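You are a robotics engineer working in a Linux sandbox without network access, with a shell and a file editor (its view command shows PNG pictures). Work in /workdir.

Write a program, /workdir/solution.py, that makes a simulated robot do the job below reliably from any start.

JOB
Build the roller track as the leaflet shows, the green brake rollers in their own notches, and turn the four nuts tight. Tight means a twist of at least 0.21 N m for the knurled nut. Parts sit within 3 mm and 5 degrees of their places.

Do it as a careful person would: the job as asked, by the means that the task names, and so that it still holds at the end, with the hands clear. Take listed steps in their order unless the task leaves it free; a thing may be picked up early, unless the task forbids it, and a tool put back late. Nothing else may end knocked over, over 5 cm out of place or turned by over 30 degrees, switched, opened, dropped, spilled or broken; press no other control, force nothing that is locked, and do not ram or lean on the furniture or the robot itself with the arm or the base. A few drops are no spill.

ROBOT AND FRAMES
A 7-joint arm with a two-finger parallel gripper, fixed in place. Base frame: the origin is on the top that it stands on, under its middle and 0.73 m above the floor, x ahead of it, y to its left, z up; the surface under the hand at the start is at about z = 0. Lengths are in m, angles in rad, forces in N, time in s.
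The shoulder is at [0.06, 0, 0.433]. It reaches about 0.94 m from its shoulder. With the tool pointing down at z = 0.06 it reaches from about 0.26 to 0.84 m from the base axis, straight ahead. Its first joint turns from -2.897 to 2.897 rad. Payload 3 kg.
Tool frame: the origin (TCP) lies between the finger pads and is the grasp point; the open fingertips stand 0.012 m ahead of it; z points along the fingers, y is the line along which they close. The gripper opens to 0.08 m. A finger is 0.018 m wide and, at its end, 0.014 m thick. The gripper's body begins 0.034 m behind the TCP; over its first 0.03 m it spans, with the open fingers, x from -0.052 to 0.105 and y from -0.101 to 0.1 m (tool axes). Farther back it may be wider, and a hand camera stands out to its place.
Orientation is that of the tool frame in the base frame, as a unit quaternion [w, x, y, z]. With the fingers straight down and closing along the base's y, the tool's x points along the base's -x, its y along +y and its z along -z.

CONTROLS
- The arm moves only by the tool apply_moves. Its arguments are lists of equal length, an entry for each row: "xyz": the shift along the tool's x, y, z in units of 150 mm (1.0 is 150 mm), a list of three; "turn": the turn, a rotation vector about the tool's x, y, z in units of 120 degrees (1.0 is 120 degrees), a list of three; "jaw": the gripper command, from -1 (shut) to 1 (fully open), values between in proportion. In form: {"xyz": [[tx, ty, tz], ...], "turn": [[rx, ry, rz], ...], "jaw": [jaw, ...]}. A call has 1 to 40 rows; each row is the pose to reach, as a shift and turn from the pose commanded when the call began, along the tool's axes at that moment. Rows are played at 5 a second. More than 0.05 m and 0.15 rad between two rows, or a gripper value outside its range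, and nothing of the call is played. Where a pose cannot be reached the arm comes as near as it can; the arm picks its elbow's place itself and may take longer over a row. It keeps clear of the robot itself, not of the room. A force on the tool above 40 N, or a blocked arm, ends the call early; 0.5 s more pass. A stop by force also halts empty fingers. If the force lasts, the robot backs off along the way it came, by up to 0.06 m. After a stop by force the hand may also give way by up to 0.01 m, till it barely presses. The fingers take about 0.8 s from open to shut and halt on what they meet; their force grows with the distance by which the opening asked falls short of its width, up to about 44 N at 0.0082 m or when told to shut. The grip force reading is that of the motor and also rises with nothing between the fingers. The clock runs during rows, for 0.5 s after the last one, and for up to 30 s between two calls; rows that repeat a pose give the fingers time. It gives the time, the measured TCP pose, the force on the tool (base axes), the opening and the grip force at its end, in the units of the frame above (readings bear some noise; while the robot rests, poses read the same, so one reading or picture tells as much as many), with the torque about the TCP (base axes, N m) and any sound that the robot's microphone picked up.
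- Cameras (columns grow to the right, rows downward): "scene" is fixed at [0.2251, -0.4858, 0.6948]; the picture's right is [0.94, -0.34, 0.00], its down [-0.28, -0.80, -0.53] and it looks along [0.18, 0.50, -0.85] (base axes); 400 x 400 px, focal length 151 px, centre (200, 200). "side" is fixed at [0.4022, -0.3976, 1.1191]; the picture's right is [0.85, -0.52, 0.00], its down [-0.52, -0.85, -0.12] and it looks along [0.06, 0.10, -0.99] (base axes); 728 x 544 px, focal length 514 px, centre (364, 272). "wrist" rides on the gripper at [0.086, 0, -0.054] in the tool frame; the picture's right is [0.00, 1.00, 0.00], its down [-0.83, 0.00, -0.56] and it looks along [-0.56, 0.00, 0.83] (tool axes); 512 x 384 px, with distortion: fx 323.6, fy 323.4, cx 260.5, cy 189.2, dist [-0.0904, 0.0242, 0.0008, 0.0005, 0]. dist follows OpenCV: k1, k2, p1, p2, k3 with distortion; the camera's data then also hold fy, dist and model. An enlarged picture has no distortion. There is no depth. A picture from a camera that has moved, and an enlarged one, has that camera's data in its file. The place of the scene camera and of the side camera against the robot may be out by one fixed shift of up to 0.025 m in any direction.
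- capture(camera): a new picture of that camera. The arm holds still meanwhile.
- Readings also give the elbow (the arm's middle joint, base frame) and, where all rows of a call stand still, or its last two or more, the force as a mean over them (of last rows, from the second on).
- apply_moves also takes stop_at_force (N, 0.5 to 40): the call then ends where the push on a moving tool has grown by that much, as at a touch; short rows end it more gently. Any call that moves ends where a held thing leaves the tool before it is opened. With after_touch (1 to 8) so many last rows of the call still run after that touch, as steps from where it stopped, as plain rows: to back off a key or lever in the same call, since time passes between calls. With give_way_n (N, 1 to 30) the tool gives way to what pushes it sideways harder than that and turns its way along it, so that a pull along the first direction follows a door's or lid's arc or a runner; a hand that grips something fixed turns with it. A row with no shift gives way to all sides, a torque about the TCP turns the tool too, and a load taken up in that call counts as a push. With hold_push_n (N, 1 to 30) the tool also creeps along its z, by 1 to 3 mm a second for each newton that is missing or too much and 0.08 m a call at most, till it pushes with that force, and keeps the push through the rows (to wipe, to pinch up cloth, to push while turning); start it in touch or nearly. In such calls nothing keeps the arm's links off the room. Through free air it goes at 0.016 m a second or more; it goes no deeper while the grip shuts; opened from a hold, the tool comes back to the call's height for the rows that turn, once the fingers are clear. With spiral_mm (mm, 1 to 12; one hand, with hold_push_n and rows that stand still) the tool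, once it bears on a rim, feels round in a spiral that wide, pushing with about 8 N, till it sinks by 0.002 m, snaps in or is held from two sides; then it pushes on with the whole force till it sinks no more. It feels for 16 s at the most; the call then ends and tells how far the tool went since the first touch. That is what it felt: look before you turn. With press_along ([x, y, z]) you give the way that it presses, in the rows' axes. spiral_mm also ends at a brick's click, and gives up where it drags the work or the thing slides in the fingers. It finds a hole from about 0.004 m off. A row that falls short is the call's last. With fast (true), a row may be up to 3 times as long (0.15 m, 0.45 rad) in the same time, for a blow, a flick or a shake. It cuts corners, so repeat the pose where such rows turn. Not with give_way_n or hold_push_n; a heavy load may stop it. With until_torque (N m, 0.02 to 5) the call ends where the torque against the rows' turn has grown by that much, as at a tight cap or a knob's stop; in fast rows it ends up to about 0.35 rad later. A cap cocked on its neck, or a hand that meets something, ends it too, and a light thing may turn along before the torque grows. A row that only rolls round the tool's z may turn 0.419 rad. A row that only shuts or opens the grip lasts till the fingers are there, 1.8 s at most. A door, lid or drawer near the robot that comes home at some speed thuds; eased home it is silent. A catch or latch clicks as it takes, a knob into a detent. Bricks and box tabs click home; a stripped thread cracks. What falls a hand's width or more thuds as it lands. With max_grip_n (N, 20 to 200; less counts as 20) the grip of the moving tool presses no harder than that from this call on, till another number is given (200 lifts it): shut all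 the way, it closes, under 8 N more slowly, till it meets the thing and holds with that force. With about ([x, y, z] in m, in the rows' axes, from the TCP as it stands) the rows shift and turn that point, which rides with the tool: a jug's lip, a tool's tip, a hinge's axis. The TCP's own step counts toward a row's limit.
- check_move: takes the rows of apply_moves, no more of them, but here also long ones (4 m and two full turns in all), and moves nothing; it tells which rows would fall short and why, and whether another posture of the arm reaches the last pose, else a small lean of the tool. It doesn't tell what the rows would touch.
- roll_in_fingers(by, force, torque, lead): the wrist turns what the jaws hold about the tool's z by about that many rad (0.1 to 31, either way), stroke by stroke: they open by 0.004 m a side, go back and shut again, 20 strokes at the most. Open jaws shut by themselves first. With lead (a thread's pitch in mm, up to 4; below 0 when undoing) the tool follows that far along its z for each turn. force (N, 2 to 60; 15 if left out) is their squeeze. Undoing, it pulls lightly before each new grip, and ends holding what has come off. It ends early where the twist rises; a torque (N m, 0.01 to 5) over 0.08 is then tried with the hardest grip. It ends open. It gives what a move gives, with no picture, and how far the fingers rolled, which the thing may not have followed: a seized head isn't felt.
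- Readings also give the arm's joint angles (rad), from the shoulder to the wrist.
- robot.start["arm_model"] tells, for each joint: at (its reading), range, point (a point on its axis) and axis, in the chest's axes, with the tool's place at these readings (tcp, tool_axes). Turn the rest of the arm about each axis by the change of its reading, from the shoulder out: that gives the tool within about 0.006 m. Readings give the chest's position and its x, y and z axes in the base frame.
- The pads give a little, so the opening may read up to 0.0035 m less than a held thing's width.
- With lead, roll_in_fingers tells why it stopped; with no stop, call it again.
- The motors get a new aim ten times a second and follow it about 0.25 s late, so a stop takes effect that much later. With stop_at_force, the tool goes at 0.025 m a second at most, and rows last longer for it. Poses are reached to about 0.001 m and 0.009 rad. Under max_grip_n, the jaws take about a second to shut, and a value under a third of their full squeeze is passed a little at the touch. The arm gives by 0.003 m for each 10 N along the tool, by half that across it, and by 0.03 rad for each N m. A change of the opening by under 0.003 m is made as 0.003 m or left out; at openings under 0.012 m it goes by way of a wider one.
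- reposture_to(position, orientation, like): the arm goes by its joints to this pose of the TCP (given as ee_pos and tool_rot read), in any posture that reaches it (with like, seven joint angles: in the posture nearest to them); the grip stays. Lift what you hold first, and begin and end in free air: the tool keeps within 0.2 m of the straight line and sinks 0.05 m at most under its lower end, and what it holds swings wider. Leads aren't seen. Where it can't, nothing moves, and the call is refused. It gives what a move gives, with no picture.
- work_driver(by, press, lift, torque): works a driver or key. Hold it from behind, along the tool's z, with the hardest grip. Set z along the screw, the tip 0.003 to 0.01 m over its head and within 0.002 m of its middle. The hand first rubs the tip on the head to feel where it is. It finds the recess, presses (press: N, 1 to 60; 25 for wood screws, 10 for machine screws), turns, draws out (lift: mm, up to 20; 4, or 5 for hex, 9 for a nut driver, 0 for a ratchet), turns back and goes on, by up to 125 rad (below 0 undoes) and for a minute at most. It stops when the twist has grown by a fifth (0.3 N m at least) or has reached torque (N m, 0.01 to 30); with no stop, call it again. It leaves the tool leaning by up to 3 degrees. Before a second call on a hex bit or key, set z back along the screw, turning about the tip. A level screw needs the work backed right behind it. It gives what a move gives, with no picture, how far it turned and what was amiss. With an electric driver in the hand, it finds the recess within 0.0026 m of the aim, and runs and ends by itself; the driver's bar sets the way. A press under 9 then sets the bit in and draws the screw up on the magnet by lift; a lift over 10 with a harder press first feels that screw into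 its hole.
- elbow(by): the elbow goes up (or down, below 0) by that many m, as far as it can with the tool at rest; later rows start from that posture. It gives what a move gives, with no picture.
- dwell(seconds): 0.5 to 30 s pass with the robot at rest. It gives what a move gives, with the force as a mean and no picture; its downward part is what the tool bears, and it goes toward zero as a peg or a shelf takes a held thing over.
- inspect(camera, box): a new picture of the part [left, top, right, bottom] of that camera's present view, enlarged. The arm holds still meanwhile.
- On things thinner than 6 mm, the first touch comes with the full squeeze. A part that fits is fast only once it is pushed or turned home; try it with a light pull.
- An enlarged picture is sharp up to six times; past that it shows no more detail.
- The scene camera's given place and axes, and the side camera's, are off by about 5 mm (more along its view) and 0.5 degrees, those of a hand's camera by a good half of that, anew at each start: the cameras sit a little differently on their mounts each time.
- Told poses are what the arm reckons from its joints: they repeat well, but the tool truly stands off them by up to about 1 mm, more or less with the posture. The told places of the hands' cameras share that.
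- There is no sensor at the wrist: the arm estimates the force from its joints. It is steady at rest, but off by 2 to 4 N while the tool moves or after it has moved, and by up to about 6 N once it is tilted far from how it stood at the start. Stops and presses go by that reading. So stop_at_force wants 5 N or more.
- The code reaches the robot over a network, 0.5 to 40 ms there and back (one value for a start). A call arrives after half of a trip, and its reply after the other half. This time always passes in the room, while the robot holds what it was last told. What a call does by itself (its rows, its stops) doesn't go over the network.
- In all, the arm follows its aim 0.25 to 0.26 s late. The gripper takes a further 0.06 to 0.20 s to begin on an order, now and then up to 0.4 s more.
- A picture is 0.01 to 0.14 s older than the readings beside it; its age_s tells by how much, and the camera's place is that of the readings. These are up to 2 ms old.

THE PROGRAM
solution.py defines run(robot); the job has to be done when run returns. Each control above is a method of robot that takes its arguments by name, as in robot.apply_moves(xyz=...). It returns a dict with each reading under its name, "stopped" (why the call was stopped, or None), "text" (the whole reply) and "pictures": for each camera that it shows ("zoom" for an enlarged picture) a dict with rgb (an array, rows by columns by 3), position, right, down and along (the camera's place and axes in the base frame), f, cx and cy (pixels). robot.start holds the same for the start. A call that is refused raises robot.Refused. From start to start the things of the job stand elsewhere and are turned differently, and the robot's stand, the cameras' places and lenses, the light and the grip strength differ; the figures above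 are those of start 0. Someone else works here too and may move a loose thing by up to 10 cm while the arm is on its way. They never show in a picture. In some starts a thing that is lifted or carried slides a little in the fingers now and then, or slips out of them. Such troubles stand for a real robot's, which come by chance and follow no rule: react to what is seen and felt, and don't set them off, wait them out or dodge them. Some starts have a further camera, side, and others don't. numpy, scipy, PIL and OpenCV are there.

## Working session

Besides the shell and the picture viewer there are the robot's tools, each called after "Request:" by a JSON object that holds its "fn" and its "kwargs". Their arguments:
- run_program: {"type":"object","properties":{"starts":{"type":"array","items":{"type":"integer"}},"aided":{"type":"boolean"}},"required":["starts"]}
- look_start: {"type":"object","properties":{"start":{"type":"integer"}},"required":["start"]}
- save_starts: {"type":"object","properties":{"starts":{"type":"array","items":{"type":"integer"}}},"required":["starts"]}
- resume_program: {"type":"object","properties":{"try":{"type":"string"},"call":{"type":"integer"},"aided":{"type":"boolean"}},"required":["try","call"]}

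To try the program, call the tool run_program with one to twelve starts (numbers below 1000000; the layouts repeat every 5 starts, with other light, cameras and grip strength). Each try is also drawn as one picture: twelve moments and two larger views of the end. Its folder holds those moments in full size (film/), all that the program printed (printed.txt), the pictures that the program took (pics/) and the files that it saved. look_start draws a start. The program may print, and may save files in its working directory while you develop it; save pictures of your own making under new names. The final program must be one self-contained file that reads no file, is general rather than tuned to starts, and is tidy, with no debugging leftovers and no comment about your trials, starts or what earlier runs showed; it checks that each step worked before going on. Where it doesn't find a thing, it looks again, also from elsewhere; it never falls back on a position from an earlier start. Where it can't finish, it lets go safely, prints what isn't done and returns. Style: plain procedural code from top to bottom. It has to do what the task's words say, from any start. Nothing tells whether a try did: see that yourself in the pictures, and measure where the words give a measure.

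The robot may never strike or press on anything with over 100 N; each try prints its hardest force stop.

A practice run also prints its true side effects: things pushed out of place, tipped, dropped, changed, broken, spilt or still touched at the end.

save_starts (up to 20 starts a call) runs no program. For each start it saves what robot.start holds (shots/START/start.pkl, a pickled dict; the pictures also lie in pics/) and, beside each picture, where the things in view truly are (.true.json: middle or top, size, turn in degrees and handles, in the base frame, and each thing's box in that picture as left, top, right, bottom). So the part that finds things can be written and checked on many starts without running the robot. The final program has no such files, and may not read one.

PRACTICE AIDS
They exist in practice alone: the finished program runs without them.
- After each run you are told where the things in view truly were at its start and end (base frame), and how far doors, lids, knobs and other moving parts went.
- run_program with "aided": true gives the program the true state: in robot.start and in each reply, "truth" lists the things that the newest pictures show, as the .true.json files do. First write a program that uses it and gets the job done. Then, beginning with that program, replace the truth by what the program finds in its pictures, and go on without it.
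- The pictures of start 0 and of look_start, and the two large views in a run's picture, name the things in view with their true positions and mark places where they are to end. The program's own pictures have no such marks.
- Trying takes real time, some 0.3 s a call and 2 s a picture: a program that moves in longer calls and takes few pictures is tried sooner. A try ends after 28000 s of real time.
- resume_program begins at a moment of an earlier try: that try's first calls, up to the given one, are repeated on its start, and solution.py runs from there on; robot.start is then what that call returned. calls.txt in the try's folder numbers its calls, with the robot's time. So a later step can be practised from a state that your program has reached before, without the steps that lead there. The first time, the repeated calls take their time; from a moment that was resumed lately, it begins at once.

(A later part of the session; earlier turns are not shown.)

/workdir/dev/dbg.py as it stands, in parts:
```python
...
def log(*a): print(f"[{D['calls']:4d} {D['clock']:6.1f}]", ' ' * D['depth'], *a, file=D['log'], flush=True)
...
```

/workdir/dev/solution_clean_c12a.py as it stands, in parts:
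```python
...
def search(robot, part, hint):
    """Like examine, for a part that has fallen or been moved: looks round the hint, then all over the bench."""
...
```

```bash
cd /workdir; grep -E 'tighten|wring' runs/062_start94/log.txt | cut -c1-150 | head -40; cat dev/dbg.py
```

```text
[ 342  385.0]   tighten (, [-186.0, -81.0, 71.0, 0.0, 0.0, 0.0])
[ 396  503.4]    wring ()
[ 412  515.5]    <- wring 0.2033
[ 418  527.2]    wring ()
[ 434  538.9]    <- wring 0.2567
[ 441  551.3]    wring ()
[ 457  563.5]    <- wring 0.4233
[ 459  565.7]   <- tighten (True, 0.4233)
[ 476  586.9]   tighten (, [-186.0, 81.0, 71.0, 0.0, 0.0, 0.0])
[ 530  704.2]    wring ()
[ 546  715.8]    <- wring 0.19
[ 554  729.2]    wring ()
[ 570  741.7]    <- wring 0.3067
[ 577  754.3]    wring ()
[ 593  766.0]    <- wring 0.19
[ 600  778.4]    wring ()
[ 616  790.5]    <- wring 0.16
[ 624  803.8]    wring ()
[ 640  817.4]    <- wring 0.4533
[ 642  819.8]   <- tighten (True, 0.4533)
[ 660  845.3]   tighten (, [186.0, -81.0, 71.0, 0.0, 0.0, 0.0])
[ 761 1031.2]    wring ()
[ 777 1042.9]    <- wring 0.4533
[ 779 1045.0]   <- tighten (True, 0.4533)
[ 876 1165.0]   tighten (, [186.0, 81.0, 71.0, 0.0, 0.0, 0.0])
[ 977 1347.4]    wring ()
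[ 993 1359.1]    <- wring 0.1967
[1003 1376.4]    wring ()
[1019 1390.0]    <- wring 0.32
[1021 1392.2]   <- tighten (True, 0.32)


# ================================================================ DEV ONLY
import pickle, base64, time, traceback
np.set_printoptions(precision=4, suppress=True, linewidth=170)
PARTS = {p['name']: p for p in (STEEL, GREEN, STOP, RAIL, NUT)}
D = dict(n=0, calls=0, clock=0, truth={}, log=open('log.txt', 'w'), depth=0, t0=time.time())
def desc(T): return None if T is None else np.r_[T[:3,3]*1e3,np.degrees(Rotation.from_matrix(T[:3,:3]).as_euler('ZYX'))].round(1).tolist()
def log(*a): print(f"[{D['calls']:4d} {D['clock']:6.1f}]", ' ' * D['depth'], *a, file=D['log'], flush=True)
def freeze(o):
    if isinstance(o, dict):
        if 'solids' in o: return ('PART', o['name'])
        return {k: freeze(v) for k, v in o.items() if k != 'reply'}
    if isinstance(o, (list, tuple)): return type(o)(freeze(v) for v in o)
    return o
def thaw(o):
    if isinstance(o, tuple) and len(o) == 2 and isinstance(o[0], str) and o[0] == 'PART': return PARTS[o[1]]
    if isinstance(o, dict): return {k: thaw(v) for k, v in o.items()}
    if isinstance(o, (list, tuple)): return type(o)(thaw(v) for v in o)
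    return o
def brief(o):
    if isinstance(o, np.ndarray): return str(desc(o)) if o.shape == (4, 4) else str(o.round(4).tolist()) if o.size < 8 else 'arr'
    if isinstance(o, dict): return o['name'] if 'solids' in o else f"view{o.get('n')}" if 'tone' in o else 'dict'
    if isinstance(o, (list, tuple)): return '(' + ', '.join(brief(v) for v in o[:8]) + ')'
    if isinstance(o, (float, np.floating)): return f'{o:.4g}'
    return '' if isinstance(o, Spy) else str(o)
class Spy:
    def __init__(s, robot): s.r = robot; s.start = robot.start; s.Refused = robot.Refused
    def __getattr__(s, name):
        def call(**kw):
            try: r = getattr(s.r, name)(**kw)
            except s.Refused as e: log('REFUSED', name, str(e)[:200]); raise
            D['calls'] += 1
            if name == 'check_move' and 'short' in r['text']: log('check', len(kw['xyz']), r['text'][:400].replace('\n', ' '))
            if 'left the tool' in str(r.get('stopped')): print(D['calls'], 'DROP', now['held'] and now['held']['part']['name'], r['ee_pos'])
            D['calls'] += 0; D['clock'] = r.get('clock', D['clock']); D['reply'] = r
            if 'joint angles' in r and abs(r['joint angles'][4]) > D.get('j5', (0,))[0]: D['j5'] = (abs(r['joint angles'][4]), D['calls'])
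            if r.get('truth') is not None: D['truth'] = r['truth']
            if name in ('apply_moves', 'roll_in_fingers', 'reposture_to', 'dwell', 'elbow'):
                opts = {k: v for k, v in kw.items() if k not in ('xyz', 'turn', 'jaw')}
                snd = [l for l in r['text'].split('\n') if 'sound' in l.lower() or 'heard' in l.lower()]
                w, x, y, z = r['tool_rot']; T = pose(r['ee_pos'], Rotation.from_quat([x, y, z, w]).as_rotvec())
                log('.', name[:5], len(kw.get('xyz', [])), opts or '', desc(T @ DOWN), 'w', r['width'], 'F', r['ft_force'], 'M', r['torque'][2], 'G', r['gripper_force'], 'q', np.round(r['joint angles'], 1).tolist() if len(kw.get('xyz', [])) > 4 or name != 'apply_moves' else '', r['stopped'] or '', r.get('fingers rolled', ''), *snd)
            return r
        return call
_as_view = as_view
def as_view(shot, camera):
    v = _as_view(shot, camera); D['n'] += 1; v['n'] = D['n']
    if now['held'] and D['truth']:
        H = now['tool'] @ now['held']['pose']
        t = min(D['truth'], key=lambda t: norm(np.array(t['centre']) - H[:3, 3]))
        log('truth held', t['name'], 'minus belief', ((np.array(t['centre']) - H[:3, 3]) * 1e3).round(1).tolist(), 'yaw', t['yaw'], 'tilt', t.get('tilt'))
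    T = now['tool']; x, y, z, w = Rotation.from_matrix(T[:3, :3]).as_quat()
    pickle.dump(dict(shot, state=dict(ee_pos=T[:3, 3], tool_rot=[w, x, y, z], width=now['width']), truth=D['truth'], which=camera, now=freeze(now)), open(f"v{D['n']:03d}.pkl", 'wb'))
    log('view', D['n'], camera)
    return v
def trace(name):
    f = globals().get(name)
    if f is None: return
    def g(*a, **k):
        loud = name not in QUIET
        if name == 'install': pickle.dump(freeze(now), open(f"s{D['calls']:04d}.state", 'wb'))
        if loud: log(name, brief(a))
        D['depth'] += 1
        try: r = f(*a, **k)
        finally: D['depth'] -= 1
        if name == 'take_stock': log('stock', brief(a), [(p['name'][:5], [int(round(v)) for v in desc(T)[:4]]) for p, T in now['loose'] if p in a[1]] if False else '; '.join(f"{p['name'][:5]} {[int(round(v)) for v in desc(T)[:4]]}" for p, T in now['loose'] if any(p is q for q in a[1])))
        elif name == 'fit':
            if D.get('stack', [''])[-1] not in ('detect', 'see_held', 'detect_astray'): log('fit', brief(a[:3]), '->', brief(r))
        elif name == 'see_held': log('held', desc(now['tool'] @ now['held']['pose']), 'in', desc(DOWN @ now['held']['pose']))
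        elif name == 'handiest': log('handiest', r[0] is not None and desc(r[0] @ DOWN), r[1])
        elif name != 'detect': log('<-', name, brief(r))
        if name in SHOW and r is False: D['bad'] = D.get('bad', 0) + 1
        if D.get('bad', 0) > globals().get('MAXBAD', 40): D['bad'] = 0; raise RuntimeError('too many failures')
        if name in SHOW and not (r is True or r is np.True_ or (name == 'tighten' and r[1] > .315) or name == 'read_leaflet'): print(f"{D['calls']} {name} {brief(a)[3:45]} -> {brief(r)[:30]}")
        return r
    def h(*a, **k):
        st = D.setdefault('stack', [''])
        if name == 'fit': return g(*a, **k)
        st.append(name)
        try: return g(*a, **k)
        finally: st.pop()
    globals()[name] = h
QUIET = ('fit', 'take_stock', 'detect', 'calibrate', 'see_held', 'aim', 'settle', 'read_drawing', 'handiest')
SHOW = ('search', 'set_down', 'feel_in', 'find_frame', 'read_leaflet', 'install', 'pick', 'insert', 'tighten', 'sits_right')
for _n in 'find_frame read_leaflet read_drawing calibrate survey locate search examine detect_astray pick handiest aim insert feel_in set_down sits_right wring tighten install fit take_stock detect see_held'.split(): trace(_n)
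_run = run
def run(robot):
    spy = Spy(robot)
    try:
        if 'trial' in globals(): trial(spy)
        else: _run(spy)
    except Exception:
        traceback.print_exc(file=D['log']); print(traceback.format_exc().strip().split('\n')[-1][:200])
    print('clock', D['clock'], 'calls', D['calls'], 'views', D['n'], 'real', round(time.time() - D['t0']), 'j5', D.get('j5'))
    D['log'].flush()
def begin(robot):
    note(robot.start); now['shapes'] = dict(wrist=(384, 512), scene=(400, 400))
    if 'STATE' in globals():
        now.update(thaw(pickle.loads(base64.b64decode(STATE)))); note(robot.start)
```

```bash
cd /workdir; for r in runs/062_start*; do echo $r $(grep -E '<- wring|<- tighten' $r/log.txt | sed -e 's/.*<- wring //' -e 's/.*<- tighten.*/|/' | cut -c1-4 | tr '\n' ' '); done
```

```text
runs/062_start78 0.44 | 0.44 | 0.52 | 0.57 |
runs/062_start80 0.34 | 0.09 0.29 0.22 0.35 | 0.50 | 0.41 |
runs/062_start81 0.61 | 0.49 | 0.63 | 0.59 |
runs/062_start85 0.71 | 0.61 | 0.67 | 0.65 |
runs/062_start86 0.51 | 0.45 | 0.58 | 0.30 0.44 |
runs/062_start87 0.21 0.29 0.28 0.39 | 0.26 0.22 0.21 0.25 0.16 0.35 | 0.25 0.31 0.15 0.17 0.39 | 0.25 0.26 0.29 0.07 0.23 0.3 0.28 0.48 |
runs/062_start89 0.58 | 0.63 | 0.65 | 0.66 |
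runs/062_start90 0.52 | 0.36 | 0.36 | 0.51 |
runs/062_start91 0.38 | 0.32 | 0.32 | 0.31 0.36 |
runs/062_start92 0.53 | 0.41 | 0.63 | 0.27 0.45 |
runs/062_start94 0.20 0.25 0.42 | 0.19 0.30 0.19 0.16 0.45 | 0.45 | 0.19 0.32 |
runs/062_start95 0.37 | 0.42 | 0.32 | 0.39 |
```

```bash
cd /workdir; ./lg 062_start87 390 420 150
```

```text
[ 390 468.8] . apply 7 [288.1,-285.6,78.9,141.8,0.1,0.1] w 0.0357 F [2.3,0.1,-2.0] M -0.14 G 0.0 q [-0.9,0.5,-0.1,2.7,-0.4,-0.1,-3.1] 
[ 391 472.5] . apply 14 [288.2,-285.7,79.3,141.9,-0.3,-0.0] w 0.0357 F [2.1,-0.1,-0.3] M -0.16 G 0.1 q [-1.0,0.5,-0.0,2.7,-0.5,-0.0,-3.0] 
[ 392 473.3] . apply 1 [288.6,-285.0,78.8,141.8,0.1,0.1] w 0.0357 F [2.4,1.1,-0.8] M -0.16 G 0.0
[ 393 477.0] . apply 14 [289.1,-285.6,78.3,141.9,-0.0,0.3] w 0.0364 F [1.1,-0.2,-2.0] M -0.16 G 0.1 q [-0.9,0.5,-0.1,2.7,-0.5,-0.1,-3.0] 
[ 394 477.7] . apply 1 [288.0,-285.4,79.2,141.6,0.1,0.2] w 0.0364 F [1.4,0.0,-1.1] M -0.24 G 0.0
[ 395 481.4] . apply 14 [288.4,-285.3,79.2,141.6,0.2,-0.1] w 0.0357 F [2.1,2.4,-1.0] M -0.11 G 0.0 q [-0.9,0.5,-0.0,2.7,-0.4,-0.1,-3.1] 
[ 396 482.2] . apply 1 [288.3,-285.4,79.2,141.4,0.2,-0.1] w 0.0357 F [1.9,2.4,-0.9] M -0.11 G 0.0
[ 397 485.9] . apply 14 [288.5,-286.1,78.8,141.6,-0.1,-0.1] w 0.0357 F [0.7,0.1,-1.4] M 0.01 G 0.1 q [-1.0,0.5,-0.0,2.7,-0.4,-0.0,-3.0] 
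[ 398 486.6] . apply 1 [288.5,-286.1,78.9,141.4,-0.2,-0.2] w 0.0357 F [0.7,0.1,-1.4] M 0.02 G 0.1
[ 399 490.9] . apply 14 [288.1,-285.8,78.9,141.9,0.0,-0.3] w 0.0354 F [-0.4,-0.4,-1.3] M 0.0 G 0.0 q [-0.9,0.5,-0.0,2.7,-0.3,-0.1,-3.1] 
[ 400 491.7] . apply 1 [288.2,-285.6,79.0,141.8,0.3,0.1] w 0.0354 F [-1.0,0.0,-1.3] M 0.02 G 0.1
[ 401 495.4] . apply 14 [288.8,-285.7,79.3,141.8,0.2,0.3] w 0.0357 F [1.9,0.8,-1.0] M -0.13 G 0.1 q [-0.9,0.5,-0.1,2.7,-0.4,-0.1,-3.1] 
[ 402 496.1] . apply 1 [289.0,-285.1,79.0,141.7,0.0,-0.3] w 0.0357 F [2.2,0.9,0.2] M -0.22 G 0.0
[ 403 499.8] . apply 14 [288.5,-285.4,79.2,141.6,-0.1,0.1] w 0.0357 F [1.0,-1.1,-0.7] M 0.03 G 0.1 q [-0.9,0.5,-0.1,2.7,-0.4,-0.1,-3.0] 
[ 404 500.6] . apply 1 [288.4,-285.2,79.2,141.5,-0.1,0.1] w 0.0357 F [1.1,-1.1,-0.7] M 0.03 G 0.1
[ 405 504.3] . apply 14 [288.6,-285.4,79.0,141.9,-0.0,-0.4] w 0.0357 F [3.1,0.9,-0.4] M -0.09 G 0.1 q [-0.9,0.5,-0.0,2.7,-0.3,-0.1,-3.1] 
[ 406 505.0] . apply 1 [288.9,-285.1,79.0,141.7,-0.1,-0.2] w 0.0357 F [2.8,1.0,-0.5] M -0.14 G 0.1
[ 407 509.0] . apply 14 [288.8,-285.6,78.8,141.5,-0.1,0.4] w 0.0364 F [2.7,-1.3,-1.0] M -0.12 G 0.1 q [-0.9,0.5,-0.1,2.7,-0.4,-0.1,-3.1] 
[ 408 509.7] . apply 1 [288.9,-285.6,78.8,142.1,0.1,-0.3] w 0.0364 F [2.7,-0.7,-1.3] M -0.08 G 0.1
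[ 409 513.4] . apply 14 [289.0,-285.9,79.1,141.9,0.3,0.0] w 0.0357 F [1.2,1.5,0.3] M -0.15 G 0.1 q [-0.9,0.5,-0.0,2.7,-0.4,-0.1,-3.1] 
[ 410 514.1] . apply 1 [288.6,-285.7,79.0,141.7,-0.1,-0.6] w 0.0357 F [2.8,1.0,-0.5] M 0.03 G 0.1
[ 411 517.9] . apply 14 [288.3,-285.6,78.9,141.5,-0.0,-0.1] w 0.0357 F [1.7,0.8,-2.1] M -0.22 G 0.1 q [-1.0,0.5,-0.0,2.7,-0.5,-0.1,-3.0] 
[ 412 518.6] . apply 1 [288.3,-285.6,78.8,141.9,-0.0,-0.1] w 0.0357 F [0.1,0.5,-3.0] M -0.19 G 0.0
[ 413 522.3] . apply 14 [289.1,-285.2,79.5,142.1,-0.3,-0.3] w 0.0364 F [0.6,1.8,-1.9] M -0.01 G 0.1 q [-1.0,0.5,-0.0,2.7,-0.4,-0.0,-3.1] 
[ 414 523.0] . apply 1 [287.7,-285.8,78.2,141.5,0.3,0.0] w 0.0364 F [1.3,1.1,-4.3] M 0.12 G 0.1
[ 415 526.8] . apply 14 [288.3,-285.6,78.7,141.6,0.3,0.2] w 0.0357 F [-0.1,-1.4,0.5] M -0.12 G 0.0 q [-0.9,0.5,-0.1,2.7,-0.4,-0.1,-3.0] 
[ 416 527.5] . apply 1 [288.2,-285.7,78.7,141.5,0.1,-0.1] w 0.0357 F [-0.3,-1.8,-0.3] M -0.08 G 0.2
[ 417 531.2] . apply 14 [288.5,-286.1,78.8,141.9,-0.2,0.1] w 0.0357 F [0.9,1.6,-1.0] M -0.18 G 0.1 q [-0.9,0.5,-0.0,2.7,-0.4,-0.1,-3.1] 
[ 418 531.9] . apply 1 [288.8,-285.2,79.2,141.3,0.2,-0.2] w 0.0357 F [2.1,-0.8,-2.2] M -0.12 G 0.1
[ 419 536.1] . apply 14 [288.3,-285.1,79.4,141.7,0.2,-0.3] w 0.036 F [2.5,-0.1,-0.9] M -0.08 G 0.1 q [-0.9,0.5,-0.0,2.7,-0.4,-0.1,-3.1] 
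[ 420 536.8] . apply 1 [289.3,-286.1,78.9,141.6,-0.1,-0.1] w 0.036 F [1.1,0.1,-1.9] M -0.18 G 0.0
```

```bash
cd /workdir; python3 - <<'E'
import re
for run in ('062_start87','062_start94','062_start85'):
    print(run)
    cur=None
    for l in open(f'runs/{run}/log.txt'):
        if 'wring ()' in l: cur=[]
        elif '<- wring' in l:
            print('  ',' '.join(f'{m:5.2f}' for m,g,y in cur),'| G',cur[3][1],'->',l.split()[-1]); cur=None
        elif cur is not None and '. apply' in l:
            m=re.search(r' M (\S+) G (\S+)',l); cur.append((float(m[1]),float(m[2]),0))
        elif '<- tighten' in l: print('   --')
E
```

```text
062_start87
    0.29  0.15  0.09  0.00  0.01  0.06 -0.05 -0.13 -0.10  0.26  0.17  0.15  0.27  0.18  0.19  0.00 | G 23.6 -> 0.2133
    0.17  0.19 -0.03  0.06  0.03  0.09  0.07  0.04  0.10 -0.09  0.29  0.30  0.23  0.24  0.24 -0.02 | G 23.0 -> 0.2933
    0.23  0.22  0.20  0.20  0.21  0.15  0.04  0.02 -0.09 -0.06 -0.06  0.54  0.50  0.27  0.35  0.15 | G 23.3 -> 0.2867
    0.20  0.18  0.23  0.31  0.25  0.07  0.03 -0.10 -0.16 -0.15 -0.05 -0.13  0.17  0.48  0.19 -0.11 | G 23.3 -> 0.39
   --
    0.22  0.36  0.17  0.07 -0.04  0.10 -0.11  0.01 -0.06  0.46  0.24  0.35  0.25  0.12  0.18  0.09 | G 23.4 -> 0.26
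    0.31  0.23  0.28  0.22  0.26  0.04  0.01 -0.09  0.02 -0.03  0.30  0.38  0.27  0.26  0.27  0.09 | G 22.7 -> 0.2267
    0.23  0.16  0.10  0.13  0.07  0.08 -0.09 -0.12 -0.19 -0.10  0.42  0.34  0.28  0.14  0.26  0.13 | G 22.8 -> 0.2167
    0.28  0.28  0.33  0.28  0.21  0.10  0.11 -0.05  0.01 -0.17 -0.04  0.33  0.31  0.27  0.24  0.05 | G 23.4 -> 0.2533
    0.25  0.24  0.28  0.10  0.00 -0.03 -0.05  0.08 -0.10 -0.15 -0.20  0.47  0.38  0.16  0.37  0.17 | G 23.2 -> 0.1667
    0.28  0.31  0.09  0.07  0.05  0.04  0.16  0.02  0.07 -0.07 -0.03  0.12  0.35  0.32  0.21 -0.06 | G 22.7 -> 0.3533
   --
    0.35  0.24  0.19  0.14  0.31  0.00  0.16 -0.01  0.12  0.09  0.06  0.00  0.16  0.63  0.40  0.14 | G 22.8 -> 0.2567
   -0.18  0.35  0.33  0.26  0.26  0.32  0.15  0.09  0.14  0.19  0.11  0.09 -0.05 -0.13  0.32  0.00 | G 23.1 -> 0.3133
   -0.13  0.11  0.33  0.37  0.18  0.21  0.40  0.14  0.08  0.03 -0.10  0.01 -0.02 -0.13  0.10  0.14 | G 23.3 -> 0.1533
   -0.06  0.23  0.52  0.22  0.11  0.17  0.09  0.08  0.07  0.02  0.15  0.11  0.08 -0.01  0.04  0.15 | G 22.5 -> 0.1733
    0.04 -0.05  0.43  0.46  0.29  0.15  0.18  0.11  0.18  0.21  0.16  0.01 -0.03 -0.01 -0.05  0.00 | G 22.8 -> 0.3933
   --
    0.17  0.11 -0.10 -0.27  0.05  0.28  0.29  0.27  0.23  0.28  0.40  0.17  0.29  0.20  0.09  0.05 | G 22.5 -> 0.2533
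    0.40  0.13  0.20  0.05 -0.02 -0.14 -0.13  0.34  0.48  0.34  0.26  0.16  0.37  0.34  0.26  0.12 | G 22.5 -> 0.2667
    0.11  0.07  0.13  0.15  0.16 -0.03  0.03  0.16  0.33  0.31  0.38  0.07  0.11  0.13  0.07  0.05 | G 22.7 -> 0.29
    0.20  0.21  0.07 -0.04  0.12  0.06 -0.03  0.16  0.40  0.40  0.25  0.27  0.21  0.44  0.37  0.28 | G 22.9 -> 0.07
    0.35  0.26  0.30  0.11  0.19 -0.08 -0.01 -0.02  0.40  0.46  0.27  0.31  0.20  0.22  0.25  0.14 | G 23.5 -> 0.2367
    0.33  0.30  0.42  0.18  0.16 -0.01  0.04  0.01  0.34  0.33  0.20  0.19  0.22  0.22  0.23  0.05 | G 23.2 -> 0.3
    0.19  0.14  0.16 -0.06 -0.11  0.05  0.10  0.17  0.38  0.46  0.30  0.36  0.30  0.21  0.16  0.10 | G 23.0 -> 0.28
    0.43  0.34  0.07  0.13  0.06  0.15  0.12  0.08  0.08  0.30  0.42  0.21  0.18  0.24  0.12 -0.17 | G 23.2 -> 0.48
   --
062_start94
    0.24  0.20  0.28  0.13  0.29  0.34  0.19  0.13  0.26 -0.09  0.43  0.39  0.30  0.35  0.29  0.17 | G 21.7 -> 0.2033
    0.29  0.48  0.21  0.24  0.15  0.23  0.22  0.12 -0.06  0.08  0.21  0.54  0.38  0.27  0.30  0.14 | G 22.0 -> 0.2567
    0.37  0.28  0.51  0.29  0.15  0.31  0.22  0.26 -0.16 -0.03  0.09  0.45  0.38  0.56  0.28  0.04 | G 21.9 -> 0.4233
   --
    0.31  0.11  0.06 -0.01  0.27  0.50  0.37  0.36  0.30  0.23  0.20  0.33  0.04 -0.02  0.26  0.22 | G 22.1 -> 0.19
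    0.30  0.17  0.06 -0.02  0.02  0.28  0.52  0.40  0.39  0.40  0.48  0.26  0.24  0.14  0.18  0.13 | G 21.9 -> 0.3067
    0.26  0.15  0.26  0.06  0.05  0.08  0.43  0.38  0.39  0.33  0.37  0.45  0.35  0.17  0.15  0.21 | G 22.2 -> 0.19
    0.26  0.17  0.02  0.13  0.15  0.00  0.15  0.40  0.34  0.34  0.29  0.37  0.06  0.29  0.21  0.20 | G 21.9 -> 0.16
    0.27  0.15 -0.05  0.20 -0.12 -0.10 -0.29  0.53  0.46  0.28  0.23  0.28  0.19  0.31  0.10 -0.03 | G 21.6 -> 0.4533
   --
    0.16  0.02  0.03  0.13 -0.10  0.03  0.04  0.68  0.27  0.35  0.37  0.32  0.15  0.27  0.24 -0.02 | G 22.2 -> 0.4533
   --
    0.04  0.30  0.24  0.44  0.14  0.21 -0.03  0.08  0.05 -0.01 -0.01  0.45  0.39  0.08  0.39  0.13 | G 21.7 -> 0.1967
    0.44  0.50  0.11  0.30  0.07  0.23  0.10  0.24  0.13  0.08  0.01 -0.08 -0.08  0.53  0.35  0.03 | G 21.7 -> 0.32
   --
062_start85
   -0.30 -0.13 -0.26  0.78  0.65  0.51  0.65  0.28  0.42  0.25  0.34  0.32  0.06  0.08 -0.03 -0.07 | G 40.8 -> 0.7167
   --
    0.57  0.66  0.46  0.42  0.44  0.22  0.30  0.15  0.26  0.00 -0.20 -0.22 -0.21  0.39  0.67 -0.05 | G 41.4 -> 0.6133
   --
    0.43  0.62  0.52  0.61  0.41  0.47  0.09  0.27  0.17  0.16  0.00 -0.01 -0.14 -0.07  0.49 -0.09 | G 41.2 -> 0.6733
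   --
    0.62  0.65  0.76  0.49  0.57  0.43  0.26  0.28  0.40  0.16  0.05 -0.04 -0.13 -0.14  0.61  0.02 | G 40.8 -> 0.6567
   --
```

```bash
cd /workdir; rm -f runs/0[0-4]*/v*.pkl; du -sh runs
```

```text
5.8G	runs
```

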